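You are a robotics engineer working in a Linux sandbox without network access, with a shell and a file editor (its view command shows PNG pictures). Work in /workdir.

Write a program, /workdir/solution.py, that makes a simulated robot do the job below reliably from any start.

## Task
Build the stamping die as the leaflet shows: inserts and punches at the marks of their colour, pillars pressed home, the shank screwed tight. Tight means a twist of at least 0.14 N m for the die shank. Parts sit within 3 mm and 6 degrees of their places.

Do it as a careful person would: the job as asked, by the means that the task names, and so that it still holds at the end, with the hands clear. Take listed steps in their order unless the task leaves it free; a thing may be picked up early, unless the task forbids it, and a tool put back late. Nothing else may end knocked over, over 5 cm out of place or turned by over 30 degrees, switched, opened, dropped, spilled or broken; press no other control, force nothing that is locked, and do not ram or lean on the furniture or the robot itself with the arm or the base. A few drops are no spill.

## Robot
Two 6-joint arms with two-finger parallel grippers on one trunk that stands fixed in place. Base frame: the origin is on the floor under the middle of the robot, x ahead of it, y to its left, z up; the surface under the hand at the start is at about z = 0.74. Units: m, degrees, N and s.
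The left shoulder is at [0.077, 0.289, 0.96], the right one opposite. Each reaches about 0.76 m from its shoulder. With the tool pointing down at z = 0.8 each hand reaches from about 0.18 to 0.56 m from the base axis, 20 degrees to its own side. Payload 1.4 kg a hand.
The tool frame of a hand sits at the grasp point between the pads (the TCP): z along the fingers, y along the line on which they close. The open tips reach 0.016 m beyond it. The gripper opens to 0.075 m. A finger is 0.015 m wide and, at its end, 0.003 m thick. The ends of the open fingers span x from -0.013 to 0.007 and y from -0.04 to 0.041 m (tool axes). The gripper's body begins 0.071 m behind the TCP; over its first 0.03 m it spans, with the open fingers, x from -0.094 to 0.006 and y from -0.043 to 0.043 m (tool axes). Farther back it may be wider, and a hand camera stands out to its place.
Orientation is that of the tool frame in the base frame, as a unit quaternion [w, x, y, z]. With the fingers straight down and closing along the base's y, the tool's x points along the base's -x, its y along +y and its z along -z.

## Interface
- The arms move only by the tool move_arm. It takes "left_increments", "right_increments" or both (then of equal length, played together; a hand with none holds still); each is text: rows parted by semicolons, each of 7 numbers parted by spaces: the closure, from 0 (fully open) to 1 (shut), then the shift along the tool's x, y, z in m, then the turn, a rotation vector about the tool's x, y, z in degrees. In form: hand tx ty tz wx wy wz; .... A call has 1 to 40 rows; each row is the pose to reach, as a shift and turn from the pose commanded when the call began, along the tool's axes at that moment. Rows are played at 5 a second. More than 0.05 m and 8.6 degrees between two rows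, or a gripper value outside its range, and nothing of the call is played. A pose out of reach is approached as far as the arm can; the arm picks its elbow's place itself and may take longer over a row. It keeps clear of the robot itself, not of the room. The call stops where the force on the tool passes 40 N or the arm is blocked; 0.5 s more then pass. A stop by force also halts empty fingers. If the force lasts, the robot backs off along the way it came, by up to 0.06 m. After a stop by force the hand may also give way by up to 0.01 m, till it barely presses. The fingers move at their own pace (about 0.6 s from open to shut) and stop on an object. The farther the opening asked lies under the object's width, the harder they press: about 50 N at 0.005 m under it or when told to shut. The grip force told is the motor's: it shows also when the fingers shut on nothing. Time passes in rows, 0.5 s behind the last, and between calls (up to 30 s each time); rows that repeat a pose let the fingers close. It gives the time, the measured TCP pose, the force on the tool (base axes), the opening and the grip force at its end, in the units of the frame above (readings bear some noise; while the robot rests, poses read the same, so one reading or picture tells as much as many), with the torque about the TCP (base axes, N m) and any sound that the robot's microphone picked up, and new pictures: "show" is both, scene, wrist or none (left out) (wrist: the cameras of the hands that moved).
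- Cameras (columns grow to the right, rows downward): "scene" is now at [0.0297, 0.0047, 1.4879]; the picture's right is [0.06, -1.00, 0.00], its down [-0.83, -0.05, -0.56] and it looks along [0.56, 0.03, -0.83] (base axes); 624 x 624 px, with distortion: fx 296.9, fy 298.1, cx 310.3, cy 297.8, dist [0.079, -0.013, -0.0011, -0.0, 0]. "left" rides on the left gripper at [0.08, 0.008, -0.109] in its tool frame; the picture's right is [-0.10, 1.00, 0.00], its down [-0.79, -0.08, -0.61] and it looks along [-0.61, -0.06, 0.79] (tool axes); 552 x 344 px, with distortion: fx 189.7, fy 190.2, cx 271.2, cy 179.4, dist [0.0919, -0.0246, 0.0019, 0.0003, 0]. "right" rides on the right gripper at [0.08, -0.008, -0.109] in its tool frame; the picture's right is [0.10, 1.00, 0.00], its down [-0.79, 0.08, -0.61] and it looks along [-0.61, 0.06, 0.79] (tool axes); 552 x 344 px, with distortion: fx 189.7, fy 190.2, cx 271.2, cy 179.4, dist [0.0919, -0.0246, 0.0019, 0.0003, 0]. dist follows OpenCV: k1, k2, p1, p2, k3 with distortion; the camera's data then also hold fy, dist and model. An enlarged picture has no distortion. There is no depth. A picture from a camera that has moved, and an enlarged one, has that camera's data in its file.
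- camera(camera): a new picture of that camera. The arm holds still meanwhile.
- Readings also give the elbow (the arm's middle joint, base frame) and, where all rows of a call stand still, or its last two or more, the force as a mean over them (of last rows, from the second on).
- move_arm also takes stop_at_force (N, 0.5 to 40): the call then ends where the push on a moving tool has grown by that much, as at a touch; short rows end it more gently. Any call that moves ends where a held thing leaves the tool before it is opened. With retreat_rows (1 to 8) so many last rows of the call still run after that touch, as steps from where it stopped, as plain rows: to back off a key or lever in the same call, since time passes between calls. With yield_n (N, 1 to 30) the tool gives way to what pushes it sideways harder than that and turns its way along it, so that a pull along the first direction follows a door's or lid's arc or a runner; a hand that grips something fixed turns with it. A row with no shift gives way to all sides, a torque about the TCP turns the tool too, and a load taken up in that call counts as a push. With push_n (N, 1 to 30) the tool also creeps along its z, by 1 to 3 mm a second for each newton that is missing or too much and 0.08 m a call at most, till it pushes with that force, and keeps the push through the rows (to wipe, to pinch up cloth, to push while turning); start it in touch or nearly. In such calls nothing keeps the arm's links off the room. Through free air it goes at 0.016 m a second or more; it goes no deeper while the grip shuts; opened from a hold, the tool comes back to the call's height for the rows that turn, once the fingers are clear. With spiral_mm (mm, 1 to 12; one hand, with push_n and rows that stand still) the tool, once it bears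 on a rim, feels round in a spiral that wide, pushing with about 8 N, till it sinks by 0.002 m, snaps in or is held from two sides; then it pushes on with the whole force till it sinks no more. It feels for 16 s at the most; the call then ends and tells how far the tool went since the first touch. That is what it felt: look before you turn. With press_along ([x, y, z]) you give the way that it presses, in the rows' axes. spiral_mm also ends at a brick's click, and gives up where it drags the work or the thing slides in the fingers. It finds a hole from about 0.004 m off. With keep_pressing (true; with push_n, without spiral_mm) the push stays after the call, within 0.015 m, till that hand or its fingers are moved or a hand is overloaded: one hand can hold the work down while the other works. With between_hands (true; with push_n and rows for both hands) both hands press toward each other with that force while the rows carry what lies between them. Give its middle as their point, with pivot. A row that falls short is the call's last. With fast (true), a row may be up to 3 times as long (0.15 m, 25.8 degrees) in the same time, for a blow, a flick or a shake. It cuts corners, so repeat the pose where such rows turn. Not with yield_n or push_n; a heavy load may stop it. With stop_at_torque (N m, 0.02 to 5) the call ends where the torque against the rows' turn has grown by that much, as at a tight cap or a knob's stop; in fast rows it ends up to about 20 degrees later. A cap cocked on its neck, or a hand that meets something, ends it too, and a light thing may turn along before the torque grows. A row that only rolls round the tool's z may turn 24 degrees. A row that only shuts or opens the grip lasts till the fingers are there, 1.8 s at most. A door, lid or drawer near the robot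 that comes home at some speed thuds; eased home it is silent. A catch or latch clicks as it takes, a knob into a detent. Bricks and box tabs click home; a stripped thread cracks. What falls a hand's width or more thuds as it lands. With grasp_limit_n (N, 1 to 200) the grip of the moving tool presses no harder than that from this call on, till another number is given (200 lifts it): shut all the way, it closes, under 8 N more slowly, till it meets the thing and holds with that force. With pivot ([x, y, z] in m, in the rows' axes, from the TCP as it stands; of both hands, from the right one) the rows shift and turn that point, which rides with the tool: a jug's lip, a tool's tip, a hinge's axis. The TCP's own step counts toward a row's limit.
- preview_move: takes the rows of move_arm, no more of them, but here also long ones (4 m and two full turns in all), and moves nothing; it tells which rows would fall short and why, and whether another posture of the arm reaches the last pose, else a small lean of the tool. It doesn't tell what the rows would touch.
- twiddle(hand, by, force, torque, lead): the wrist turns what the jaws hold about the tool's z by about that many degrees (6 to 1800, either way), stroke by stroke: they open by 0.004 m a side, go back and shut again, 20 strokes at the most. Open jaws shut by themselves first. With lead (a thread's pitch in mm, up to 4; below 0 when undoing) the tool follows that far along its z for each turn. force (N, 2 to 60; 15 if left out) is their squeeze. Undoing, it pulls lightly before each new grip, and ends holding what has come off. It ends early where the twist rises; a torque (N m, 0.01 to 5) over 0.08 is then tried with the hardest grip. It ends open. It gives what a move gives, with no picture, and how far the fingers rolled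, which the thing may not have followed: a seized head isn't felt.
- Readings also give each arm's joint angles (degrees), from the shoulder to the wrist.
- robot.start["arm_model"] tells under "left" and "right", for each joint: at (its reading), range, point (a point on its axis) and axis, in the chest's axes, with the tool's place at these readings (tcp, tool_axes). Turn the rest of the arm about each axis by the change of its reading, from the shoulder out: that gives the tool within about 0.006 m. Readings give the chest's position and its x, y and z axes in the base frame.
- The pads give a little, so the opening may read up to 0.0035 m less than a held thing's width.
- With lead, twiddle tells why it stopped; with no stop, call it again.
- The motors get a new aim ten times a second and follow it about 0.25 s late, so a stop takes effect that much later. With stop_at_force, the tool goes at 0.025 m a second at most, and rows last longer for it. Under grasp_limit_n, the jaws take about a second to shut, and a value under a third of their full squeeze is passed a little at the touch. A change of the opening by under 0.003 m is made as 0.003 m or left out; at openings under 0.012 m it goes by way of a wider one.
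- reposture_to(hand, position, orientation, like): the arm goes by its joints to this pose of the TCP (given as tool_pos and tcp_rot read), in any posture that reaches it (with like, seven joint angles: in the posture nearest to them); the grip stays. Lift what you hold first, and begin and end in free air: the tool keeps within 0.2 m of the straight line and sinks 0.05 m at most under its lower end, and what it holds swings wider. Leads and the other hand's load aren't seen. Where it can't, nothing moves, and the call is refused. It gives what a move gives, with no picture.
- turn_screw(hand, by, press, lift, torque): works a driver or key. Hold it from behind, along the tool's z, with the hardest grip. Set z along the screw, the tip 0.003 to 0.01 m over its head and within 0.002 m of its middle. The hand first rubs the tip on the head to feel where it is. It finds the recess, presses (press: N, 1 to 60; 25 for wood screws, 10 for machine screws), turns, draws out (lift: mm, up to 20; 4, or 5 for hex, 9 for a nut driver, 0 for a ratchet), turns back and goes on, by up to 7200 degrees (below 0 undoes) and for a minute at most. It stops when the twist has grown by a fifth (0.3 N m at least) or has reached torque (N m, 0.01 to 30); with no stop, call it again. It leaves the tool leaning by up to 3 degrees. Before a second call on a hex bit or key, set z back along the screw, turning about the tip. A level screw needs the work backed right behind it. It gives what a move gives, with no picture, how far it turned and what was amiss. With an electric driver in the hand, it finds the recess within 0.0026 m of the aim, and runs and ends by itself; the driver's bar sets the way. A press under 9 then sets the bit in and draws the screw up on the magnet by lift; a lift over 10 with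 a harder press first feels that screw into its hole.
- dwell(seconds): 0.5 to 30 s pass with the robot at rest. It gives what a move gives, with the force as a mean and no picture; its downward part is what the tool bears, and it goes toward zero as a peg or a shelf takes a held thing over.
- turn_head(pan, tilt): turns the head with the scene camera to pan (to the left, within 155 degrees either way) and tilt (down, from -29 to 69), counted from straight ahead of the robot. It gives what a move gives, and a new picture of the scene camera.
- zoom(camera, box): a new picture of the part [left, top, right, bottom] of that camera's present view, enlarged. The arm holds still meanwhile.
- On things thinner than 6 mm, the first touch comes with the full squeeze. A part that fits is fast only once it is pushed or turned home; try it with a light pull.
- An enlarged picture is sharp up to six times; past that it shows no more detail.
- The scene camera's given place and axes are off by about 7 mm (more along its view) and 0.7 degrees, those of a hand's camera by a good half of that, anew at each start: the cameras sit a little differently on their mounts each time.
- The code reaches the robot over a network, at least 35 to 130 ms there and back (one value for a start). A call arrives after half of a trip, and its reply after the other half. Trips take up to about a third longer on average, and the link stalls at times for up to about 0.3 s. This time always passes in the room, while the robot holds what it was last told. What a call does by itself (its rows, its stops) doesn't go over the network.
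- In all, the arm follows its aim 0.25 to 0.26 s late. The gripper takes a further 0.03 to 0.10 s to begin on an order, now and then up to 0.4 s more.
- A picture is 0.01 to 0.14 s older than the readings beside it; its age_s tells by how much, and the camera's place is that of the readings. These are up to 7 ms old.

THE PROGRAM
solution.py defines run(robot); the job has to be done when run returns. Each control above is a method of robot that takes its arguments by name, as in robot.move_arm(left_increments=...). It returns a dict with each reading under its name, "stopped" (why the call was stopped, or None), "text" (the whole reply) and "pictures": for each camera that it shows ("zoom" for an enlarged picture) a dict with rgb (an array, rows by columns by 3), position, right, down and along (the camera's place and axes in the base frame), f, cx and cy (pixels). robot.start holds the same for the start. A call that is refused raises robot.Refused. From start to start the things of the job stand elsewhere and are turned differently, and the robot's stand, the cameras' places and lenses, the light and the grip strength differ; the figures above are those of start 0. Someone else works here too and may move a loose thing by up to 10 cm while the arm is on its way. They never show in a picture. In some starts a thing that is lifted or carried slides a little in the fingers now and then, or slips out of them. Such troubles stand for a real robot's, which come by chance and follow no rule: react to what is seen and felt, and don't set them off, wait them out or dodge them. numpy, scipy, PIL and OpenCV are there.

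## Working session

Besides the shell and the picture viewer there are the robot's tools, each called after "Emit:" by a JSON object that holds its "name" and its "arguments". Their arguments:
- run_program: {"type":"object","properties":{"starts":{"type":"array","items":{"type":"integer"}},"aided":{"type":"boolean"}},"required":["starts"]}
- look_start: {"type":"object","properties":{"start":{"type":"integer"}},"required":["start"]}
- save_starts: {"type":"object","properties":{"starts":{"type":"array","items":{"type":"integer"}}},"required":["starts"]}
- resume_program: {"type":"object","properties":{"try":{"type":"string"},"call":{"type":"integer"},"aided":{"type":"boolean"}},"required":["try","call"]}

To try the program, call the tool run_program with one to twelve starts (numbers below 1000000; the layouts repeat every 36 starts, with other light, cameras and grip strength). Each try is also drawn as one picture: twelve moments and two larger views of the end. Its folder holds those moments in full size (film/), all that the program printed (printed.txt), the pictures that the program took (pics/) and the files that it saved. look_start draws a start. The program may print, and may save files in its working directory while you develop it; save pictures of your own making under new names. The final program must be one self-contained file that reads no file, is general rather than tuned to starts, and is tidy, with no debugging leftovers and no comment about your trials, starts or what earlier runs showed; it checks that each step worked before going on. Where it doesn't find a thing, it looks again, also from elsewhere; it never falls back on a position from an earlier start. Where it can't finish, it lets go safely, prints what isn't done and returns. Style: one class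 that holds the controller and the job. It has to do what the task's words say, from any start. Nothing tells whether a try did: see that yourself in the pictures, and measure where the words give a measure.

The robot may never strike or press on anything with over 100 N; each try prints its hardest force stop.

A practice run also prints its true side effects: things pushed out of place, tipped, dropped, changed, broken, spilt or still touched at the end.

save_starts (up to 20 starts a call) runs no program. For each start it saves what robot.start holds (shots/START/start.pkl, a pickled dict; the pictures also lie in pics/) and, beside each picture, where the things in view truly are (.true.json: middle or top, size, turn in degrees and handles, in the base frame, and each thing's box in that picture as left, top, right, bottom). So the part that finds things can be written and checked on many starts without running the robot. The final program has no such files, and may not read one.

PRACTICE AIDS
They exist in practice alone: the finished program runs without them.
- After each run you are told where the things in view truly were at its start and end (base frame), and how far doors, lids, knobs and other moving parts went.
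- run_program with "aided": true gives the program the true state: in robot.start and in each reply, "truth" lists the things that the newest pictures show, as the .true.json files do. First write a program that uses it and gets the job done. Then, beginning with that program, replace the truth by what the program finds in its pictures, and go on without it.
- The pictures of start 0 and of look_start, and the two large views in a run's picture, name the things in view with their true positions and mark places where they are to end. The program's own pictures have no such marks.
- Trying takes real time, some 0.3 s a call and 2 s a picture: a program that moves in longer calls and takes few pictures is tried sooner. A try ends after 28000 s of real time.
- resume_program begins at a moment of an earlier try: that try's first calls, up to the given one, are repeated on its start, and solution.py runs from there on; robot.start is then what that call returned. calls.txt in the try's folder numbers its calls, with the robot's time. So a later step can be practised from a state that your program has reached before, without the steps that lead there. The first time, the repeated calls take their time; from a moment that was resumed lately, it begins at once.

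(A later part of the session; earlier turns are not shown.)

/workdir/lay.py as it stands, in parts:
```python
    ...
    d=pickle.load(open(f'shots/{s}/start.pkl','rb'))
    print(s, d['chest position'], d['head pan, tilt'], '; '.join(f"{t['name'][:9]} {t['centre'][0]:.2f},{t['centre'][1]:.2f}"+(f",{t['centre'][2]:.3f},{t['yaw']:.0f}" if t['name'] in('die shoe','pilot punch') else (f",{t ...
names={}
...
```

View /workdir/runs/004_start0/pics/002_left.png

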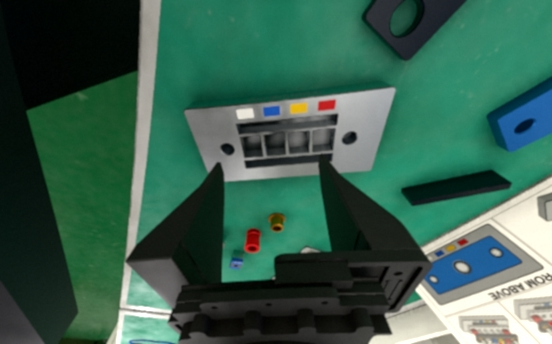

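View /workdir/runs/004_start0/pics/064_zoom.png

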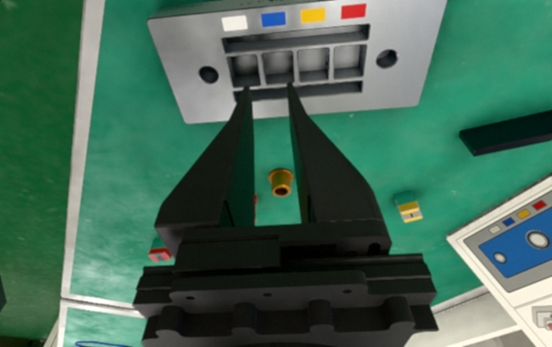

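View /workdir/runs/004_start0/pics/070_zoom.png

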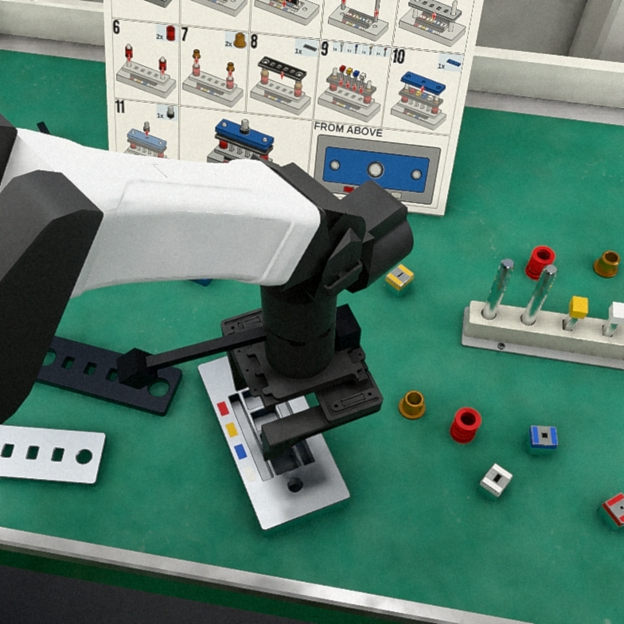

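```bash
cd /workdir; mkdir -p dev out; cat > dev/tools.py <<'EOF'
import numpy as np, cv2, json
from scipy.spatial.transform import Rotation as Ro
from scipy.optimize import least_squares
def load(path):
    p=json.load(open(path+'.json')); p['rgb']=cv2.imread(path+'.png')[:,:,::-1].copy(); return p
def camT(p):
    T=np.eye(4); M=np.array([p['right'],p['down'],p['along']]).T
    u,s,v=np.linalg.svd(M); T[:3,:3]=u@v; T[:3,3]=p['position']; return T
def pose(x,y,z,yaw=0):
    T=np.eye(4); T[:3,:3]=Ro.from_euler('z',yaw,degrees=True).as_matrix(); T[:3,3]=x,y,z; return T
def ex(v):
    T=np.eye(4); T[:3,:3]=Ro.from_rotvec(v[3:]).as_matrix(); T[:3,3]=v[:3]; return T
inv=np.linalg.inv
def ap(T,P): return np.asarray(P)@T[:3,:3].T+T[:3,3]
def proj(p,P):
    x=P[...,0]/P[...,2]; y=P[...,1]/P[...,2]
    if 'dist' in p:
        k1,k2,p1,p2,k3=p['dist']; r=x*x+y*y; g=1+k1*r+k2*r*r+k3*r**3
        x,y=x*g+2*p1*x*y+p2*(r+2*x*x), y*g+p1*(r+2*y*y)+2*p2*x*y
    return np.stack([p['f']*x+p['cx'],p.get('fy',p['f'])*y+p['cy']],-1)
def rect(p,Tco,w,h,z,res=5):
    xs=(np.arange(int(w*res))+.5)/res-w/2; ys=h/2-(np.arange(int(h*res))+.5)/res
    X,Y=np.meshgrid(xs,ys); P=np.stack([X,Y,X*0+z],-1)/1000
    uv=proj(p,ap(Tco,P)).astype(np.float32)
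    return cv2.remap(p['rgb'],uv[...,0],uv[...,1],cv2.INTER_CUBIC)
def save(name,im): cv2.imwrite('/workdir/out/'+name+'.png',np.ascontiguousarray(im[:,:,::-1]))
def grid(im,w,h,res,step=10):
    im=im.copy()
    for x in range(-int(w/2//step)*step,int(w/2)+1,step):
        u=int((x+w/2)*res); cv2.line(im,(u,0),(u,8),(255,255,0),1); cv2.putText(im,str(x),(u-8,20),0,.35,(255,255,0))
    for y in range(-int(h/2//step)*step,int(h/2)+1,step):
        v=int((h/2-y)*res); cv2.line(im,(0,v),(8,v),(255,255,0),1); cv2.putText(im,str(y),(10,v+4),0,.35,(255,255,0))
    return im
def seg(a,b,n):
    a,b=np.array(a,float),np.array(b,float); t=(np.arange(n)+.5)/n
    return a+np.outer(t,b-a), np.tile((b-a)/np.linalg.norm(b-a),(n,1))
def rectangle(w,h,z,c=(0,0),r=0,step=2):
    x,y=w/2,h/2; L=[]
    for s in(1,-1):
        L.append(seg((c[0]-x+r,c[1]+s*y,z),(c[0]+x-r,c[1]+s*y,z),max(2,int(w/step))))
        L.append(seg((c[0]+s*x,c[1]-y+r,z),(c[0]+s*x,c[1]+y-r,z),max(2,int(h/step))))
    return np.vstack([l[0] for l in L]),np.vstack([l[1] for l in L])
def circle(r,z,c=(0,0),n=24):
    a=np.arange(n)*2*np.pi/n
    return np.c_[c[0]+r*np.cos(a),c[1]+r*np.sin(a),a*0+z],np.c_[-np.sin(a),np.cos(a),a*0]
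def cat(L): return np.vstack([l[0] for l in L]),np.vstack([l[1] for l in L])
def search(p,T,P,D,R):
    im=cv2.GaussianBlur(p['rgb'].astype(np.float32),(0,0),.8)
    uv=proj(p,ap(T,P/1000)); t=proj(p,ap(T,(P+.1*D)/1000))-uv; t/=np.linalg.norm(t,axis=1)[:,None]; n=np.c_[-t[:,1],t[:,0]]
    s=np.arange(-R-1,R+1.01,.25)
    pr=0
    for k in(-1,0,1):
        g=(uv[:,None]+s[None,:,None]*n[:,None]+k*t[:,None]).astype(np.float32)
        pr=pr+cv2.remap(im,g[...,0],g[...,1],cv2.INTER_CUBIC)/3
    g=np.linalg.norm(pr[:,8:]-pr[:,:-8],axis=2); k=g.argmax(1)
    return uv+s[4:-4][k][:,None]*n,n,g.max(1)
def fit(p,T,model,par=(),Rs=(25,12,6,3,2),verbose=True,fixed=False):
    par=np.array(par,float)
    for R in Rs:
        P,D=model(par); q,n,g=search(p,T,P,D,R); ok=g>12
        def f(v):
            P,_=model(v[6:]); return np.r_[(((proj(p,ap(T@ex(v[:6]/1000),P/1000))-q)*n).sum(1))[ok],v[:6]*(100 if fixed else 1e-3)]
        s=least_squares(f,np.r_[np.zeros(6),par],loss='cauchy',f_scale=R/5); T=T@ex(s.x[:6]/1000); par=s.x[6:]
    if verbose: print('mad',np.median(abs(s.fun)).round(2),'par',par.round(2))
    return T,par
EOF
cat > dev/m1.py <<'EOF'
from tools import *
p=load('/workdir/runs/003_start0/pics/010_zoom')
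T=inv(camT(p))@pose(.366,.093,.74,-148)
T,_=fit(p,T,lambda v:rectangle(196,92,24,r=4),Rs=(35,25,12,6,3,2))
W=camT(p)@T; print(W[:3,3],Ro.from_matrix(W[:3,:3]).as_euler('xyz',degrees=True))
save('r',grid(rect(p,T,210,110,24,6),210,110,6))
np.save('/workdir/out/T010.npy',T)
EOF
cd dev; python3 m1.py
```

```text
mad 0.01 par []
[0.37282095 0.09310303 0.7395592 ] [-3.86548861e-02  1.17663181e+00 -1.48033251e+02]
```

View /workdir/out/r.png

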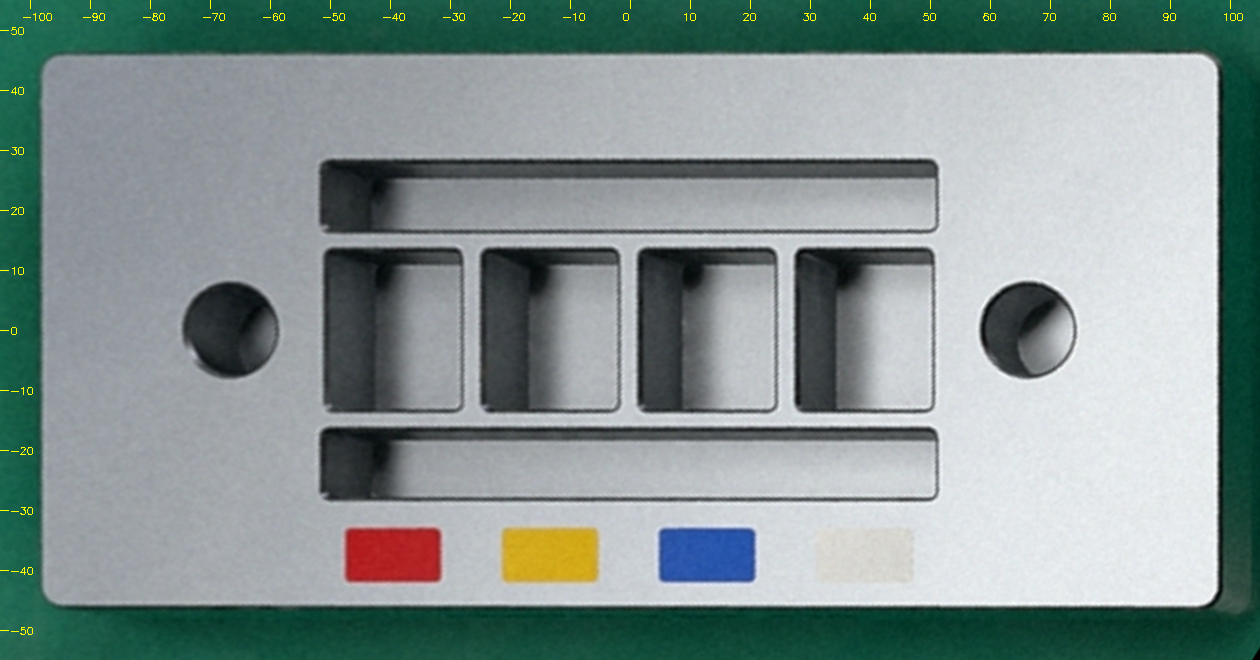

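```bash
cd /workdir/dev; cat > kin.py <<'EOF'
import numpy as np
from scipy.spatial.transform import Rotation as Ro
IDX=[0,1,3,4,5,6]
def rodr(a,t):
    K=np.array([[0,-a[2],a[1]],[a[2],0,-a[0]],[-a[1],a[0],0]])
    return np.eye(3)+np.sin(t)*K+(1-np.cos(t))*K@K
class Arm:
    def __init__(s,m,chest=(0,0,.96)):
        s.at=np.array(m['at'])[IDX]; s.pt=np.array(m['point'])[IDX]+chest; a=np.array(m['axis'])[IDX]; s.ax=a/np.linalg.norm(a,axis=1)[:,None]
        s.rng=np.array(m['range'])[IDX]
        s.T0=np.eye(4); u,_,v=np.linalg.svd(np.array(m['tool_axes']).T); s.T0[:3,:3]=u@v; s.T0[:3,3]=np.array(m['tcp'])+chest
    def chain(s,q):
        T=np.eye(4); pts=[];axs=[]
        for i in range(6):
            pts.append(T[:3,:3]@s.pt[i]+T[:3,3]); axs.append(T[:3,:3]@s.ax[i])
            E=np.eye(4); E[:3,:3]=rodr(s.ax[i],np.radians(q[i]-s.at[i])); E[:3,3]=s.pt[i]-E[:3,:3]@s.pt[i]; T=T@E
        return T@s.T0,np.array(pts),np.array(axs)
    def fk(s,q): return s.chain(q)[0]
    def ik(s,T,q=None):
        q=np.array(s.at if q is None else q,float)
        for it in range(60):
            F,p,a=s.chain(q); e=np.r_[T[:3,3]-F[:3,3],.2*Ro.from_matrix(T[:3,:3]@F[:3,:3].T).as_rotvec()]
            if np.linalg.norm(e)<1e-5: return q
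            J=np.c_[np.cross(a,F[:3,3]-p),.2*a].T
            d=np.degrees(np.linalg.solve(J.T@J+1e-5*np.eye(6),J.T@e)); d*=min(1,25/abs(d).max())
            q=np.clip(q+d,s.rng[:,0],s.rng[:,1])
        return None
def down(yaw,tilt=0):
    return Ro.from_euler('z',yaw,degrees=True).as_matrix()@Ro.from_euler('y',-tilt,degrees=True).as_matrix()@np.diag([-1,1,-1.])
def quat(R):
    q=Ro.from_matrix(R).as_quat(); return [q[3],q[0],q[1],q[2]]
def read(r,h):
    T=np.eye(4); q=r[h+'_tcp_rot']; T[:3,:3]=Ro.from_quat([q[1],q[2],q[3],q[0]]).as_matrix(); T[:3,3]=r[h+'_tool_pos']; return T
EOF
cat > k1.py <<'EOF'
from kin import *; import pickle
np.set_printoptions(precision=4,suppress=True,linewidth=150)
for s in range(6):
  d=pickle.load(open(f'/workdir/shots/{s}/start.pkl','rb'))
  for h in('left','right'):
    A=Arm(d['arm_model'][h]); T,p,a=A.chain([0,0,90,90,90,0]); print(s,h,T[:3,3],p[:,[0,2]].ravel(),p[:,1].mean())
print(T,a)
d=pickle.load(open(f'/workdir/shots/0/start.pkl','rb')); A=Arm(d['arm_model']['left'])
for r in pickle.load(open('/workdir/runs/004_start0/log.pkl','rb'))[::8]:
    if 'left_tool_pos' in r:
        print((A.fk(np.array(r['left_joint angles'])[IDX])[:3,3]-r['left_tool_pos'])*1000)
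from tools import *
for s in range(4):
  d=pickle.load(open(f'/workdir/shots/{s}/start.pkl','rb'))
  for h in('left','right'):
    print(h,(inv(read(d,h))@camT(d['pictures'][h]))[:3].ravel(),d['pictures'][h]['f'],d['pictures'][h]['rgb'].shape)
EOF
python3 k1.py
cat > ../solution.py <<'EOF'
import numpy as np, json, pickle, os, sys, time
sys.path.insert(0,'/workdir/dev')
from kin import *
def run(robot):
    log=[]; s=robot.start
    def rec(tag,r):
        d={k:v for k,v in r.items() if k not in('pictures','truth')}
        d['tag']=tag
        d['pictures']={c:{k:v for k,v in p.items() if k!='rgb'} for c,p in r.get('pictures',{}).items()}
        log.append(d); return r
    rec('start',s)
    sh=[t for t in s['truth'] if t['name']=='die shoe'][0]; C=np.array(sh['centre'])
    rng=np.random.default_rng(1)
    park={'left':[0.15,0.55,1.0],'right':[0.15,-0.55,1.0]}
    for h in park: rec('park',robot.reposture_to(hand=h,position=park[h],orientation=[0,0,1,0]))
    for h in('left','right'):
        A=Arm(s['arm_model'][h]); n=0; q=A.at
        while n<36:
            R=Ro.from_rotvec(np.r_[rng.normal(0,.35,2),0]).as_matrix()@down(rng.uniform(-180,180))
            pc=np.array([rng.normal(0,.05),rng.normal(0,.04),rng.uniform(.05,.22)]); pc[0]-=(pc[2]*.4)
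            T=np.eye(4); T[:3,:3]=R; T[:3,3]=C-R@(pc*[1,1,1]+[0.04,0,0])
            if T[2,3]<0.86 or R[2,2]>-.7 or T[0,3]>.55: continue
            qq=A.ik(T,[0,20,90,60,90,0])
            if qq is None or (qq<A.rng[:,0]+6).any() or (qq>A.rng[:,1]-6).any() or qq[2]<20: continue
            try: r=robot.reposture_to(hand=h,position=T[:3,3].tolist(),orientation=quat(R),like=np.insert(qq,2,0).tolist())
            except robot.Refused as e: print(e); continue
            r['cmd']=T; r['qcmd']=qq; rec('rep '+h,r)
            r=robot.move_arm(**{h+'_increments':'0 0 0 0 0 0 0'},show='wrist'); r['cmd']=T; r['qcmd']=qq; rec('pic '+h,r)
            n+=1
        rec('park',robot.reposture_to(hand=h,position=park[h],orientation=[0,0,1,0]))
    pickle.dump(log,open('log.pkl','wb'))
EOF
```

```text
0 left [0.2809 0.3    1.0437] [0.06   0.9191 0.08   0.96   0.08   1.224  0.325  1.284  0.3644 1.21   0.325  1.1747] 0.29997587114199226
0 right [ 0.281  -0.3001  1.0438] [0.06   0.9191 0.08   0.96   0.08   1.224  0.325  1.2841 0.3645 1.21   0.325  1.1747] -0.3000110368217734
1 left [0.281  0.3    1.0437] [0.06   0.9191 0.08   0.96   0.08   1.224  0.325  1.2841 0.3645 1.2101 0.325  1.1748] 0.30000098382660334
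1 right [ 0.281  -0.2999  1.0437] [0.06   0.9191 0.08   0.96   0.08   1.224  0.325  1.284  0.3645 1.21   0.325  1.1747] -0.29997496820883945
2 left [0.281  0.3    1.0436] [0.06   0.9191 0.08   0.96   0.08   1.224  0.325  1.284  0.3645 1.21   0.325  1.1747] 0.29999483152864653
2 right [ 0.281  -0.3     1.0437] [0.06   0.9191 0.08   0.96   0.08   1.224  0.325  1.2839 0.3646 1.21   0.325  1.1746] -0.29999541265282653
3 left [0.281  0.3    1.0436] [0.06   0.9191 0.08   0.96   0.08   1.224  0.325  1.284  0.3644 1.2099 0.325  1.1747] 0.29999040648441655
3 right [ 0.281  -0.3     1.0437] [0.06   0.9191 0.08   0.96   0.08   1.224  0.325  1.284  0.3645 1.21   0.325  1.1747] -0.2999896723702824
4 left [0.281  0.3    1.0437] [0.06   0.9191 0.0799 0.96   0.08   1.2241 0.325  1.2839 0.3645 1.21   0.325  1.1746] 0.29997396540278326
4 right [ 0.281  -0.3     1.0437] [0.06   0.9191 0.08   0.96   0.08   1.2239 0.325  1.284  0.3645 1.21   0.325  1.1747] -0.2999741728519773
5 left [0.281  0.3001 1.0437] [0.06   0.9191 0.08   0.96   0.08   1.224  0.325  1.284  0.3645 1.21   0.325  1.1747] 0.29998920660619266
5 right [ 0.281  -0.3     1.0437] [0.06   0.9191 0.08   0.96   0.08   1.224  0.325  1.2839 0.3645 1.21   0.325  1.1747] -0.300007809518791
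[[-1.      0.0001 -0.0001  0.281 ]
 [ 0.0001  1.     -0.     -0.3   ]
 [ 0.0001 -0.     -1.      1.0437]
 [ 0.      0.      0.      1.    ]] [[ 0.      0.      1.    ]
 [ 0.      1.      0.    ]
 [ 0.      1.      0.    ]
 [ 0.      1.     -0.    ]
 [-1.      0.      0.0002]
 [-0.     -0.0001 -1.    ]]
[-0.2633  0.0386 -0.1525]
[-0.3579 -0.0287  0.0166]
[-0.2478  0.3096 -0.2549]
[ 0.2767 -0.0893  0.2984]
[ 0.411   0.1303 -0.3699]
[0.4522 0.1755 0.0698]
[ 0.026   0.1796 -0.4476]
left [-0.0981 -0.7867 -0.6095  0.0811  0.9952 -0.078  -0.0595  0.0085 -0.0007 -0.6124  0.7905 -0.1091] 189.7 (344, 552, 3)
right [ 0.097  -0.7871 -0.6091  0.0804  0.9953  0.0767  0.0593 -0.0091  0.0001 -0.612   0.7909 -0.1097] 189.7 (344, 552, 3)
left [-0.0973 -0.7867 -0.6096  0.0789  0.9953 -0.0779 -0.0583  0.0076 -0.0016 -0.6123  0.7906 -0.1097] 189.7 (344, 552, 3)
right [ 0.098  -0.7869 -0.6092  0.0809  0.9952  0.0768  0.0609 -0.0069 -0.0011 -0.6123  0.7907 -0.1098] 189.7 (344, 552, 3)
left [-0.0971 -0.7868 -0.6095  0.0807  0.9953 -0.0766 -0.0596  0.0073  0.0002 -0.6124  0.7905 -0.1095] 189.7 (344, 552, 3)
right [ 0.0975 -0.7871 -0.6091  0.079   0.9952  0.0774  0.0593 -0.008   0.0005 -0.612   0.7909 -0.1094] 189.7 (344, 552, 3)
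left [-0.098  -0.7883 -0.6074  0.0795  0.9952 -0.0764 -0.0613  0.0085  0.0019 -0.6105  0.792  -0.1094] 189.7 (344, 552, 3)
right [ 0.0971 -0.7879 -0.6081  0.0811  0.9953  0.0783  0.0575 -0.0076  0.0023 -0.6108  0.7918 -0.1096] 189.7 (344, 552, 3)
```

Emit:
{"name": "run_program", "arguments": {"starts": [0,3], "aided": true}}

```text
start 0: the program ran to its end; ended at 159 s after 148 calls; force stops 0; side effects: none; picture: runs/005_start0/film.png
truly, at the start (base frame, m): die shoe middle [0.366, 0.093, 0.752], turned -148.0 degrees; strip guide middle [0.702, 0.436, 0.754], turned 39.0 degrees; die spring middle [0.634, -0.172, 0.756], turned -119.0 degrees; bronze bush middle [0.427, -0.047, 0.751], turned 161.0 degrees; strip guide middle [0.591, 0.126, 0.754], turned 46.0 degrees; die spring middle [0.408, -0.101, 0.756], turned 20.0 degrees; bronze bush middle [0.653, -0.251, 0.751], turned -141.0 degrees; pilot insert middle [0.343, -0.253, 0.752], turned 129.0 degrees; pilot punch middle [0.54, -0.282, 0.778], turned -90.0 degrees; slot insert middle [0.582, -0.015, 0.752], turned 54.0 degrees; slot punch middle [0.54, -0.199, 0.779], turned -90.0 degrees; form insert middle [0.407, -0.179, 0.752], turned 7.0 degrees; form punch middle [0.54, -0.324, 0.778], turned -90.0 degrees; parting insert middle [0.352, -0.135, 0.752], turned -119.0 degrees; parting punch middle [0.54, -0.24, 0.778], turned -90.0 degrees; stripper plate middle [0.302, 0.34, 0.745], turned -85.0 degrees
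truly, at the end (base frame, m): die shoe middle [0.366, 0.093, 0.752], turned -148.0 degrees; strip guide middle [0.702, 0.436, 0.754], turned 39.0 degrees; die spring middle [0.634, -0.172, 0.756], turned -119.0 degrees; bronze bush middle [0.427, -0.047, 0.751], turned 161.0 degrees; strip guide middle [0.591, 0.126, 0.754], turned 46.0 degrees; die spring middle [0.408, -0.101, 0.756], turned 20.0 degrees; bronze bush middle [0.653, -0.251, 0.751], turned -141.0 degrees; pilot insert middle [0.343, -0.253, 0.752], turned 129.0 degrees; pilot punch middle [0.54, -0.282, 0.778], turned -90.0 degrees; slot insert middle [0.582, -0.015, 0.752], turned 54.0 degrees; slot punch middle [0.54, -0.199, 0.779], turned -90.0 degrees; form insert middle [0.407, -0.179, 0.752], turned 7.0 degrees; form punch middle [0.54, -0.324, 0.778], turned -90.0 degrees; parting insert middle [0.352, -0.135, 0.752], turned -119.0 degrees; parting punch middle [0.54, -0.24, 0.778], turned -90.0 degrees; stripper plate middle [0.302, 0.34, 0.745], turned -85.0 degrees

start 3: the program ran to its end; ended at 172 s after 148 calls; force stops 0; side effects: none; picture: runs/005_start3/film.png
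truly, at the start (base frame, m): die shoe middle [0.454, -0.01, 0.752], turned -83.0 degrees; strip guide middle [0.446, 0.175, 0.754], turned 155.0 degrees; die spring middle [0.626, -0.225, 0.756], turned 119.0 degrees; bronze bush middle [0.622, -0.336, 0.751], turned 124.0 degrees; strip guide middle [0.582, 0.358, 0.754], turned 50.0 degrees; die spring middle [0.277, -0.053, 0.756], turned 137.0 degrees; bronze bush middle [0.236, -0.373, 0.751], turned -6.0 degrees; pilot insert middle [0.268, -0.186, 0.752], turned 170.0 degrees; pilot punch middle [0.49, -0.332, 0.778], turned -90.0 degrees; slot insert middle [0.385, -0.161, 0.752], turned -89.0 degrees; slot punch middle [0.49, -0.249, 0.779], turned -90.0 degrees; form insert middle [0.287, -0.31, 0.752], turned 125.0 degrees; form punch middle [0.49, -0.374, 0.778], turned -90.0 degrees; parting insert middle [0.423, -0.223, 0.752], turned 49.0 degrees; parting punch middle [0.49, -0.29, 0.778], turned -90.0 degrees; stripper plate middle [0.296, 0.107, 0.745], turned -64.0 degrees
truly, at the end (base frame, m): die shoe middle [0.454, -0.01, 0.752], turned -83.0 degrees; strip guide middle [0.446, 0.175, 0.754], turned 155.0 degrees; die spring middle [0.626, -0.225, 0.756], turned 119.0 degrees; bronze bush middle [0.622, -0.336, 0.751], turned 124.0 degrees; strip guide middle [0.582, 0.358, 0.754], turned 50.0 degrees; die spring middle [0.277, -0.053, 0.756], turned 137.0 degrees; bronze bush middle [0.236, -0.373, 0.751], turned -6.0 degrees; pilot insert middle [0.268, -0.186, 0.752], turned 170.0 degrees; pilot punch middle [0.49, -0.332, 0.778], turned -90.0 degrees; slot insert middle [0.385, -0.161, 0.752], turned -89.0 degrees; slot punch middle [0.49, -0.249, 0.779], turned -90.0 degrees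; form insert middle [0.287, -0.31, 0.752], turned 125.0 degrees; form punch middle [0.49, -0.374, 0.778], turned -90.0 degrees; parting insert middle [0.423, -0.223, 0.752], turned 49.0 degrees; parting punch middle [0.49, -0.29, 0.778], turned -90.0 degrees; stripper plate middle [0.296, 0.107, 0.745], turned -64.0 degrees
```

```bash
cd /workdir/dev; cat > c1.py <<'EOF'
from tools import *; from kin import *; import pickle,glob,sys
np.set_printoptions(precision=3,suppress=True,linewidth=170)
def shoe(v):
    L=[rectangle(195.4,91.4,24,r=4,step=4)]
    for x in(-39,-13,13,39): L+= [rectangle(22.8,26.8,24,(x,0),2,4),rectangle(16,9,24,(x,-37),1,3)]
    for s in(-1,1): L+=[rectangle(102,12,24,(0,22.2*s),2,4),circle(7.7,24,(66*s,0))]
    return cat(L)
def coarse(p,T,P,D,R):
    im=cv2.GaussianBlur(p['rgb'].astype(np.float32),(0,0),1.2)
    gx=cv2.Sobel(im,cv2.CV_32F,1,0)/8; gy=cv2.Sobel(im,cv2.CV_32F,0,1)/8
    maps=[np.pad(np.minimum(np.linalg.norm(gx*np.cos(a)+gy*np.sin(a),axis=2),20)-.7*np.minimum(np.linalg.norm(-gx*np.sin(a)+gy*np.cos(a),axis=2),20),R+1) for a in np.arange(8)*np.pi/8]
    best=None
    for yaw in(-6,-3,0,3,6):
      for sc in(.94,1,1.06):
        T1=T@pose(0,0,0,yaw); T1[:3,3]*=sc
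        uv=proj(p,ap(T1,P/1000)); t=proj(p,ap(T1,(P+.1*D)/1000))-uv; b=np.round((np.arctan2(t[:,1],t[:,0])+np.pi/2)/(np.pi/8)).astype(int)%8
        S=0; h,w=im.shape[:2]
        for (u,v),k in zip(np.round(uv).astype(int),b):
            if 0<=u<w and 0<=v<h: S=S+maps[k][v+1:v+2*R+2,u+1:u+2*R+2]
        j,i=np.unravel_index(S.argmax(),S.shape)
        if best is None or S.max()>best[0]: best=(S.max(),T1,i-R,j-R)
    _,T1,du,dv=best; c=ap(T1,P.mean(0)/1000); uv=proj(p,c)
    s=least_squares(lambda r:proj(p,Ro.from_rotvec([r[0],r[1],0]).apply(c))-uv-[du,dv],[0,0])
    return ex(np.r_[0,0,0,s.x,0])@T1
for run,W in(('005_start0',pose(.366,.093,.74,-148)),('005_start3',pose(.454,-.01,.74,-83))):
    log=pickle.load(open(f'/workdir/runs/{run}/log.pkl','rb')); files=sorted(glob.glob(f'/workdir/runs/{run}/pics/*.json'))[3:]
    pics=[r for r in log if r['tag'].startswith('pic')]; out=[]; ims=[]
    for r,f in zip(pics,files):
        h=r['tag'][4:]; p=load(f[:-5]); T0=inv(camT(p))@W; P,D=shoe(0)
        T=coarse(p,T0,P,D,35)
        uv=proj(p,ap(T,P/1000)); dark=cv2.dilate((p['rgb'].max(2)<55).astype(np.uint8),np.ones((1,1)))
        T,_=fit(p,T,shoe,Rs=(3,2,1.5,1.2,1),verbose=False)
        q,n,g=search(p,T,P,D,2); e=abs(((q-proj(p,ap(T,P/1000)))*n).sum(1)); good=((e<.5)&(g>15)).mean()
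        C=W@inv(T); E=inv(camT(p))@C
        print(h,np.array(r[h+'_joint angles'])[IDX],round(good,2),(C[:3,3]-p['position'])*1000,Ro.from_matrix(C[:3,:3]@camT(p)[:3,:3].T).as_rotvec(degrees=True))
        out.append((h,r,C,good))
    pickle.dump(out,open(f'/workdir/out/{run}.pkl','wb'))
EOF
time python3 c1.py | awk 'NR<=50'
```

```text
left [19.  40.3 74.4 72.5 76.2 35.7] 0.73 [1.505 0.449 1.433] [-0.384  0.003 -0.576]
left [ 32.1  22.  102.5  45.   79.1 -37.3] 0.71 [ 0.514  2.957 -1.68 ] [-0.78  -0.544 -0.508]
left [ 20.4  13.2  94.6  62.   77.4 111.3] 0.65 [-2.261  3.815  2.182] [-1.249  0.395 -0.757]
left [ 49.5  27.7  80.7  74.9 106.4  35.8] 0.56 [1.332 1.024 1.129] [-0.143  0.83  -0.352]
left [16.9 26.5 85.3 76.7 77.  81.6] 0.71 [-1.313  1.49   2.581] [-0.91  -0.34  -0.331]
left [ 39.3   2.3 109.4  51.9  95.3  71.1] 0.6 [-0.968  0.067  1.209] [ 0.367  0.765 -0.619]
left [ 45.8  41.1  75.6  76.2 101.2   2.8] 0.61 [5.248 2.467 0.494] [-0.656  1.006 -0.105]
left [ 71.3  29.8 100.4  75.6 121.5  39.2] 0.39 [ 1.245  3.148 -4.797] [-0.259  0.336  0.136]
left [ 43.2   6.4 101.5  59.4  95.4   5. ] 0.62 [ 1.     3.356 -0.118] [-0.418  0.314 -0.957]
left [ 38.9  15.7 108.1  49.1 100.4  88.9] 0.61 [-3.881  1.202  1.535] [-0.408  0.62  -0.611]
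left [ 52.5   3.9 126.8  47.2 105.  -37.2] 0.45 [ 2.116  1.298 -1.632] [-0.447  0.451 -0.352]
left [23.2 28.  85.6 73.2 80.8 62.6] 0.68 [-0.325 -0.724  1.789] [-0.288 -0.001 -0.439]
left [ 13.6  27.9  86.9  61.9  67.8 -70.2] 0.53 [ 0.836  0.924 -4.076] [-1.54  -0.826 -0.535]
left [  41.5   27.3   92.8   62.9   85.4 -108.6] 0.55 [-4.024  3.092  0.387] [-2.268 -1.079 -0.509]
left [ 48.7 -12.2 136.5  27.  101.5  98.1] 0.53 [-3.204  1.286 -1.191] [ 0.477  0.55  -0.76 ]
left [ 44.5  36.5  79.7  76.6  99.6 -34.7] 0.71 [ 1.111  1.268 -3.107] [-1.079 -0.015 -0.39 ]
left [40.5 19.7 86.1 71.9 96.1 83.5] 0.56 [-4.305  2.4    0.622] [-0.517  0.292 -0.608]
left [  7.1  27.4  85.5  76.4  67.  -98.2] 0.45 [ 3.596 -1.191 -3.572] [-1.746 -1.087 -0.421]
left [ 55.3  15.2 109.7  47.4 103.7 -62.8] 0.69 [ 2.871  0.693 -2.269] [-0.318  0.561 -0.675]
left [ 55.3  35.9  79.6  67.9 104.3 -66.2] 0.64 [ 1.21   0.787 -3.657] [-0.712  0.311 -0.441]
left [  4.6  14.9 111.6  44.9  67.2  71.2] 0.71 [-0.328  0.289  3.435] [-0.439  0.283 -0.905]
left [43.7 22.1 98.5 58.7 99.  34. ] 0.62 [-0.815 -0.14   1.112] [ 0.313  0.279 -0.243]
left [ 35.3  20.1  91.1  57.3  79.4 -40.1] 0.67 [ 0.292  1.239 -1.657] [-0.674 -0.405 -0.842]
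left [ 58.6  18.5 121.1  25.2 131.6 -14.8] 0.62 [ 2.013  4.145 -0.937] [ 0.109  0.576 -0.76 ]
left [ 20.9  -6.8 131.1  24.5  72.9 -36.6] 0.55 [ 1.515  1.686 -0.898] [-0.492 -0.673 -1.068]
left [ 26.9  14.7 105.8  48.7  76.6   0.8] 0.62 [-0.242  3.97  -1.502] [-0.599 -0.525 -0.488]
left [39.3 42.5 71.  74.4 86.8 -8.2] 0.76 [ 2.688  4.103 -2.113] [-1.161 -0.    -0.223]
left [ 25.6 -11.6 147.1   0.5  93.9  39.5] 0.42 [-2.896  3.247 -6.156] [-0.377 -0.917 -0.884]
left [ 53.6  40.   77.7  70.2 114.7 -84.8] 0.67 [ 1.354  1.43  -3.595] [-0.979  0.446 -0.409]
left [ 41.1  25.3  97.9  58.1 114.3  27.6] 0.63 [-0.475  2.082  1.696] [-0.244  0.78  -0.691]
left [ -6.8  17.4 108.9  53.9  45.6  71.8] 0.73 [-2.265  0.958  2.596] [-0.686 -0.705 -0.678]
left [ 36.8   8.4 109.7  53.8  94.9  92.2] 0.58 [-2.997  3.024  1.28 ] [-0.58   0.41  -0.491]
left [ 22.3  34.3  86.6  62.3  89.7 108.9] 0.67 [-3.982  1.537  3.677] [-1.221 -0.182 -0.548]
left [ 51.8  26.  104.5  49.2 127.5 -82.8] 0.65 [ 3.394  1.063 -3.761] [-0.359  0.967 -0.401]
left [ 30.2  -6.2 139.1  28.2  91.2 -46. ] 0.4 [ 2.847  0.798 -0.512] [-0.553 -0.157 -1.333]
left [ 62.1  11.1 113.4  50.1 128.8  -5.4] 0.53 [ 1.733  3.63  -0.341] [ 0.001  0.757 -0.61 ]
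right [45.  34.4 84.7 56.4 94.9 23. ] 0.59 [ 2.813  1.83  -2.076] [-0.407  0.039 -1.786]
right [34.6 45.3 68.4 74.5 69.2 50.3] 0.67 [ 3.405  4.229 -3.178] [-1.473 -0.241 -1.892]
right [ 63.3  33.5  89.5  35.3 105.7  87.4] 0.59 [ 4.087 -2.245 -7.651] [-0.387  0.13  -1.26 ]
right [ 58.8  40.8  76.6  50.7 107.2  -5.8] 0.7 [ 0.269  2.824 -4.143] [-0.228  0.232 -1.475]
right [38.5 34.7 83.4 52.5 57.3 51. ] 0.68 [ 4.061  2.876 -2.505] [-1.265  0.796 -1.599]
right [ 56.5  38.9  72.2  66.9 104.6 -87.4] 0.62 [-5.538 -2.426 -6.326] [-0.117 -0.307 -2.404]
right [ 43.3  45.1  51.1  76.1  80.6 -73.9] 0.57 [-6.447  2.583 -1.861] [-0.85   0.217 -2.266]
right [ 57.4  42.4  69.1  54.1  93.1 -47.2] 0.78 [-2.651  2.532 -5.511] [-0.504  0.629 -1.606]
right [ 42.2  28.1  90.9  49.3  80.6 -23.2] 0.57 [-0.932  2.512 -0.552] [-0.573  0.376 -1.55 ]
right [57.8 47.1 61.7 69.9 91.1 70. ] 0.63 [ 6.074  0.401 -6.394] [-0.687  0.032 -1.988]
right [ 51.5  35.2  79.8  50.2 102.5  52. ] 0.68 [ 4.043 -0.146 -3.049] [ 0.    0.34 -1.62]
right [40.7 35.  85.6 57.2 76.3 80.4] 0.69 [ 4.899 -1.745 -4.689] [-0.711  0.38  -1.888]
right [46.8 30.1 82.8 49.8 87.2 24.3] 0.71 [ 2.778  0.965 -2.784] [-0.215  0.489 -1.876]
right [ 21.2  16.6 119.2  14.7  60.6 -27.8] 0.5 [-5.268  4.836  2.326] [ 0.031  0.669 -1.368]
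real	0m52.612s
user	0m48.790s
sys	0m3.939s
```

```bash
cd /workdir/dev; cat > c2.py <<'EOF'
from tools import *; from kin import *; import pickle
np.set_printoptions(precision=2,suppress=True,linewidth=190)
def torq(A,q):
    F,p,a=A.chain(q); g=np.array([0,0,-9.81])
    masses=[(1,1.4,(p[1]+p[2])/2),(2,1.0,(p[2]+p[3])/2),(3,.45,(p[3]+p[4])/2),(4,.35,p[4]),(5,.7,ap(F,[-.04,0,-.09]))]
    return np.array([sum(a[j]@np.cross(c-p[j],m*g) for k,m,c in masses if k>=j) for j in range(6)])
for run in('005_start0','005_start3'):
  out=pickle.load(open(f'/workdir/out/{run}.pkl','rb')); st=pickle.load(open(f'/workdir/runs/{run}/log.pkl','rb'))[0]
  for h in('left','right'):
    A=Arm(st['arm_model'][h]); D=[]; prev=None
    for hh,r,C,good in out:
        if hh!=h: continue
        q=np.array(r[h+'_joint angles'])[IDX]; sg=np.sign(q-prev) if prev is not None else np.zeros(6); prev=q
        if good<.4: continue
        Cr=camT(r['pictures'][h]); F,p,a=A.chain(q); tcp=F[:3,3]
        E=C@inv(Cr); e=np.r_[(ap(E,tcp)-tcp)*1000,Ro.from_matrix(E[:3,:3]).as_rotvec(degrees=True)]
        J=np.c_[np.cross(a,tcp-p)*1000*np.pi/180,a].T
        B=np.zeros((6,6)); B[:3,:3]=np.eye(3); B[3:,3:]=np.eye(3); B[:3,3:]=np.cross(np.eye(3),tcp-[.4,0,.76]).T*1000*np.pi/180
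        M=np.zeros((6,6)); M[:3,:3]=F[:3,:3]; M[3:,3:]=F[:3,:3]; M[:3,3:]=np.cross(F[:3,:3].T,tcp-Cr[:3,3]).T*1000*np.pi/180
        t=torq(A,q); D.append((e,J,B,M,t,sg,q,r['qcmd']))
    W=np.array([1,1,1,4,4,4.])
    print(run,h,len(D),'raw rms',np.sqrt(np.mean([d[0]**2 for d in D],0)))
    print('  q-qcmd mean',np.mean([d[6]-d[7] for d in D],0),'sd',np.std([d[6]-d[7] for d in D],0),'tau',np.mean([d[4] for d in D],0),np.std([d[4] for d in D],0))
    for name,f,pr in(('off',lambda d:np.c_[d[1],d[2],d[3]],[2]*6+[.5]*6+[4,4,4,.4,.4,.4]),
        ('+grav',lambda d:np.c_[d[1],d[2],d[3],d[1]*d[4]],[2]*6+[.5]*6+[4,4,4,.4,.4,.4]+[1]*6),
        ('+dir',lambda d:np.c_[d[1],d[2],d[3],d[1]*d[4],d[1]*d[5]],[2]*6+[.5]*6+[4,4,4,.4,.4,.4]+[1]*12),
        ('+gsign',lambda d:np.c_[d[1],d[2],d[3],d[1]*d[4],d[1]*d[5],d[1]*np.tanh(d[4]/.05)],[2]*6+[.5]*6+[4,4,4,.4,.4,.4]+[1]*18),
        ):
        X=np.vstack([f(d)*W[:,None] for d in D]); y=np.concatenate([d[0]*W for d in D]); P=np.diag(.5/np.array(pr))
        x=least_squares(lambda x:np.r_[X@x-y,P@x],np.zeros(X.shape[1]),loss='soft_l1',f_scale=.7).x
        res=(y-X@x).reshape(-1,6)/W
        print('  ',name,np.median(abs(res),0)*1.48,'|',*[x[i:i+6] for i in range(0,len(x),6) if i!=6])
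EOF
python3 c2.py
```

```text
005_start0 left 34 raw rms [1.98 1.26 1.78 0.83 0.61 0.6 ]
  q-qcmd mean [ 0.02  0.09 -0.05 -0.01 -0.04  0.01] sd [0.17 0.42 0.39 0.22 0.3  0.24] tau [ 0.    7.79  5.03  0.31 -0.02  0.  ] [0.   1.74 0.27 0.29 0.17 0.01]
   off [0.84 1.23 0.78 0.25 0.28 0.2 ] | [-0.53 -0.35  0.85 -0.73 -1.34 -0.74] [ 0.43  0.47 -1.02 -0.41 -0.11  0.01]
   +grav [0.81 1.08 0.61 0.21 0.29 0.2 ] | [-0.52 -0.54  0.92 -0.41 -1.32 -0.73] [ 0.45  0.38  0.01 -0.41 -0.11  0.01] [-0.    0.03 -0.09  0.61  0.32 -0.36]
   +dir [0.9  0.98 0.54 0.25 0.27 0.11] | [-0.55 -0.23  0.43 -0.31 -1.34 -0.76] [ 0.36  0.52 -0.69 -0.42 -0.12  0.02] [ 0.    0.02 -0.03  0.32  0.45 -0.53] [-0.11 -0.04 -0.07 -0.13  0.03  0.04]
   +gsign [0.85 0.95 0.53 0.19 0.22 0.09] | [-0.54 -0.22  0.24 -0.45 -1.34 -0.71] [ 0.32  0.58 -0.84 -0.4  -0.09  0.02] [-0.    0.02  0.02  0.13  0.43 -0.02] [-0.12 -0.03 -0.06 -0.11  0.03  0.03] [-0.   -0.06  0.06  0.13  0.01 -0.47]
005_start0 right 36 raw rms [3.34 2.8  4.77 0.71 0.51 1.8 ]
  q-qcmd mean [ 0.02  0.05 -0.01 -0.   -0.04 -0.11] sd [0.16 0.45 0.45 0.33 0.33 0.29] tau [ 0.   10.12  5.3   0.46  0.04 -0.  ] [0.   1.37 0.18 0.19 0.15 0.01]
   off [0.78 0.72 0.78 0.27 0.21 0.3 ] | [-0.83 -0.18  0.85 -0.4  -0.77  1.77] [-4.37 -0.69  1.14  0.07 -0.08  0.05]
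   +grav [0.7  0.82 0.55 0.24 0.17 0.3 ] | [-0.82 -0.7   0.17 -0.38 -0.78  1.75] [-4.44 -0.71  1.89  0.07 -0.05  0.05] [0.   0.04 0.13 0.31 0.44 0.16]
   +dir [0.5 0.6 0.5 0.2 0.2 0.2] | [-0.86 -0.51  0.09 -0.34 -0.81  1.81] [-4.46 -0.79  1.18  0.03 -0.07  0.06] [ 0.    0.04  0.11  0.32  0.02 -0.27] [-0.08 -0.02  0.01  0.02 -0.1  -0.13]
   +gsign [0.49 0.63 0.49 0.2  0.18 0.19] | [-0.86 -0.42  0.1  -0.48 -0.81  1.79] [-4.47 -0.8   1.18  0.03 -0.07  0.06] [ 0.    0.04  0.11  0.31 -0.06 -0.02] [-0.09 -0.02  0.    0.02 -0.09 -0.14] [-0.   -0.1   0.02  0.12  0.02 -0.36]
005_start3 left 36 raw rms [2.6  5.17 2.45 1.44 2.37 0.97]
  q-qcmd mean [-0.03 -0.01 -0.01  0.05 -0.04 -0.01] sd [0.11 0.39 0.39 0.3  0.24 0.25] tau [ 0.   10.01  5.31  0.52 -0.06  0.  ] [0.   1.31 0.16 0.23 0.16 0.01]
   off [0.77 0.75 0.59 0.13 0.22 0.17] | [ 0.57  0.03  0.36 -1.11  1.25 -0.69] [-1.98  0.43 -1.77 -0.5  -0.45  0.02]
   +grav [0.79 0.74 0.53 0.15 0.22 0.15] | [ 0.62 -0.62  0.86 -0.99  1.33 -0.66] [-2.06  0.43 -1.32 -0.49 -0.42  0.01] [ 0.    0.06 -0.09  0.29  0.71 -0.06]
   +dir [0.62 0.6  0.49 0.15 0.23 0.12] | [ 0.63 -0.54  0.69 -0.95  1.34 -0.69] [-1.99  0.27 -1.82 -0.5  -0.44  0.02] [-0.    0.06 -0.09  0.25  0.73 -0.5 ] [-0.08 -0.04 -0.01  0.01 -0.02 -0.01]
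   +gsign [0.52 0.61 0.49 0.11 0.22 0.1 ] | [ 0.63 -0.44  0.52 -1.43  1.35 -0.68] [-2.03  0.25 -1.86 -0.5  -0.44  0.02] [ 0.    0.06 -0.08  0.21  0.33 -0.01] [-0.08 -0.04 -0.01  0.01 -0.02 -0.02] [ 0.   -0.11  0.13  0.49  0.09 -0.25]
005_start3 right 35 raw rms [4.23 5.81 6.76 2.43 1.2  1.56]
  q-qcmd mean [-0.01  0.03  0.   -0.04 -0.03 -0.03] sd [0.14 0.47 0.51 0.41 0.33 0.27] tau [ 0.    9.92  5.28  0.46  0.03 -0.  ] [0.   1.89 0.16 0.2  0.16 0.01]
   off [1.02 0.89 0.83 0.22 0.26 0.13] | [ 0.14  0.22  0.08  0.5   1.31 -1.4 ] [ 1.89 -4.02 -8.47  0.13 -0.08  0.  ]
   +grav [1.07 0.73 0.88 0.18 0.25 0.13] | [ 0.11  0.22 -0.27  0.32  1.38 -1.37] [ 1.92 -4.05 -7.83  0.14 -0.08  0.  ] [ 0.    0.    0.03  0.5  -0.42  0.  ]
   +dir [1.03 0.73 0.9  0.19 0.27 0.12] | [ 0.1   0.14 -0.22  0.32  1.38 -1.37] [ 1.91 -4.04 -7.58  0.14 -0.08  0.  ] [-0.    0.01  0.02  0.52 -0.2   0.09] [ 0.01 -0.   -0.   -0.01  0.05  0.02]
   +gsign [1.11 0.8  0.91 0.19 0.26 0.13] | [ 0.11  0.08 -0.12  0.26  1.39 -1.37] [ 1.91 -4.04 -7.51  0.13 -0.08  0.  ] [ 0.    0.01  0.01  0.52 -0.54  0.01] [ 0.02 -0.   -0.   -0.01  0.06  0.02] [ 0.    0.02 -0.03  0.05  0.07  0.08]
```

```bash
cd /workdir
cd dev; cat > reach.py <<'EOF'
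from kin import *
LO=np.array([-148,-88,2,-88,2,-118.]); HI=np.array([173,118,175,88,178,118.])
def ik(T,side):
    x,z,p=T[...,:3,0],T[...,:3,2],T[...,:3,3]
    W=p-.1663*z-.044*x-[.06,.3*side,.96]
    az=np.arctan2(W[...,1],W[...,0]); e=np.stack([np.cos(az),np.sin(az),az*0],-1); n=np.stack([-np.sin(az),np.cos(az),az*0],-1)
    zr,zn=(z*e).sum(-1),(z*n).sum(-1); pitch=np.arctan2(zr,-z[...,2])
    r=np.hypot(W[...,0],W[...,1])-.02-.074*np.sin(pitch); h=W[...,2]+.074*np.cos(pitch)
    L1,L2,b=.264,np.hypot(.245,.06),np.arctan2(.06,.245); d=np.hypot(r,h)
    with np.errstate(invalid='ignore'):
        q2=np.arctan2(r,h)-np.arccos((L1*L1+d*d-L2*L2)/(2*L1*d)); q3=np.arccos((d*d-L1*L1-L2*L2)/(2*L1*L2))+b
    q4=np.pi-pitch-q2-q3; q5=np.arccos(zn)
    f=e*np.cos(pitch)[...,None]+np.array([0,0,1])*np.sin(pitch)[...,None]
    q6=np.arctan2((np.cross(-f,x)*z).sum(-1),-(f*x).sum(-1))
    return np.degrees(np.stack([-side*az,q2,q3,q4,q5,-side*q6],-1))
if __name__=='__main__':
    import pickle; np.set_printoptions(precision=1,suppress=True,linewidth=200)
    d=pickle.load(open('/workdir/shots/0/start.pkl','rb'))
    for h,s in(('left',1),('right',-1)):
        A=Arm(d['arm_model'][h]); print(ik(A.fk([20,30,80,50,70,40]),s))
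    def reach(R,z):
        T=np.tile(np.eye(4),(700,1,1)); T[:,:3,:3]=R; r=np.arange(700)*.001+.1; T[:,0,3]=.06+r; T[:,1,3]=.3; T[:,2,3]=z
        q=ik(T,1); ok=((q>LO+3)&(q<HI-3)).all(1)&(q[:,2]>30); return r[ok].max() if ok.any() else 0
    for z in(.755,.80,.85,.90,.93):
        print('z',z,'yaw:',*[f'{y:4d}' for y in range(0,181,15)])
        for t in(-45,-30,-15,0,10,20,30,40,50,55):
            print(f'   tilt {t:3d}',*[f'{reach(down(y,t),z)*1000:4.0f}' for y in range(0,181,15)])
EOF
python3 reach.py
```

```text
[ 20.  30.  80.  50. 110.  40.]
[20. 30. 80. 50. 70. 40.]
z 0.755 yaw:    0   15   30   45   60   75   90  105  120  135  150  165  180
   tilt -45  273  278  294  322  366  425  485  546  608  313  134  111    0
   tilt -30  350  355  370  394  428  466  506  551  594  287    0    0    0
   tilt -15  426  428  437  451  470  493  520  548  575  220    0    0    0
   tilt   0  485  487  491  497  506  516  528  539  457    0    0    0    0
   tilt  10  527  528  528  528  528  529  529  529  141    0    0    0    0
   tilt  20  570  569  565  558  549  539  528  517    0    0    0    0    0
   tilt  30  612  609  601  587  569  547  524  502    0    0    0    0    0
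   tilt  40  651  647  635  615  587  552  516    0    0    0    0    0    0
   tilt  50  686  681  666  640  603  555  504    0    0    0    0    0    0
   tilt  55  701  696  680  652  610  555  496    0    0    0    0    0    0
z 0.8 yaw:    0   15   30   45   60   75   90  105  120  135  150  165  180
   tilt -45  253  258  274  304  350  414  488  548  610  313  112    0    0
   tilt -30  333  338  353  380  417  462  505  549  593  287    0    0    0
   tilt -15  414  418  428  445  467  490  516  544  572  220    0    0    0
   tilt   0  480  482  486  492  501  511  522  534  457  116    0    0    0
   tilt  10  522  522  522  522  523  523  524  524  141    0    0    0    0
   tilt  20  565  564  559  553  544  533  522  512    0    0    0    0    0
   tilt  30  608  605  596  582  564  542  519  492    0    0    0    0    0
   tilt  40  649  644  632  611  583  548  512    0    0    0    0    0    0
   tilt  50  686  680  665  639  600  552  499    0    0    0    0    0    0
   tilt  55  702  696  680  651  609  553  485    0    0    0    0    0    0
z 0.85 yaw:    0   15   30   45   60   75   90  105  120  135  150  165  180
   tilt -45  217  222  238  269  318  389  477  546  608  313  126    0    0
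   tilt -30  300  306  322  351  392  443  498  543  587  287  182    0    0
   tilt -15  391  394  406  424  449  478  507  535  563  220  133  100    0
   tilt   0  470  471  475  482  490  501  512  523  457  116    0    0    0
   tilt  10  511  511  511  511  512  512  512  512  141    0    0    0    0
   tilt  20  554  553  549  542  533  522  511  493    0    0    0    0    0
   tilt  30  598  595  587  572  553  531  507  467    0    0    0    0    0
   tilt  40  641  637  624  603  573  538  497    0    0    0    0    0    0
   tilt  50  680  675  659  632  593  544  476    0    0    0    0    0    0
   tilt  55  698  692  675  646  603  545  458    0    0    0    0    0    0
z 0.9 yaw:    0   15   30   45   60   75   90  105  120  135  150  165  180
   tilt -45  155  160  175  206  259  343  450  537  600  313  212  166    0
   tilt -30  246  252  270  302  348  409  474  531  576  287  182  140    0
   tilt -15  351  355  368  388  416  449  485  521  549  220  133  100    0
   tilt   0  447  449  453  459  468  478  489  501  457  116    0    0    0
   tilt  10  495  495  495  495  495  494  489  483  141    0    0    0    0
   tilt  20  538  537  533  526  516  506  486  459    0    0    0    0    0
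   tilt  30  583  580  572  557  538  515  478  425    0    0    0    0    0
   tilt  40  628  624  611  589  559  523  464    0    0    0    0    0    0
   tilt  50  670  665  648  620  580  530  434    0    0    0    0    0    0
   tilt  55  689  683  666  636  591  532    0    0    0    0    0    0    0
z 0.93 yaw:    0   15   30   45   60   75   90  105  120  135  150  165  180
   tilt -45    0    0    0  125  187  293  423  530  593  313  212  168    0
   tilt -30  188  195  215  251  306  376  452  520  566  287  182  140    0
   tilt -15  314  319  333  356  386  423  464  503  537  220  133    0    0
   tilt   0  425  427  431  437  446  456  467  479  457  116    0    0    0
   tilt  10  482  482  482  481  478  473  466  457  141    0    0    0    0
   tilt  20  526  524  520  513  504  488  461  428    0    0    0    0    0
   tilt  30  572  569  560  545  525  500  452  385    0    0    0    0    0
   tilt  40  618  613  600  578  547  511  433    0    0    0    0    0    0
   tilt  50  661  656  639  610  569  519  390    0    0    0    0    0    0
   tilt  55  682  676  658  627  581  522    0    0    0    0    0    0    0
```

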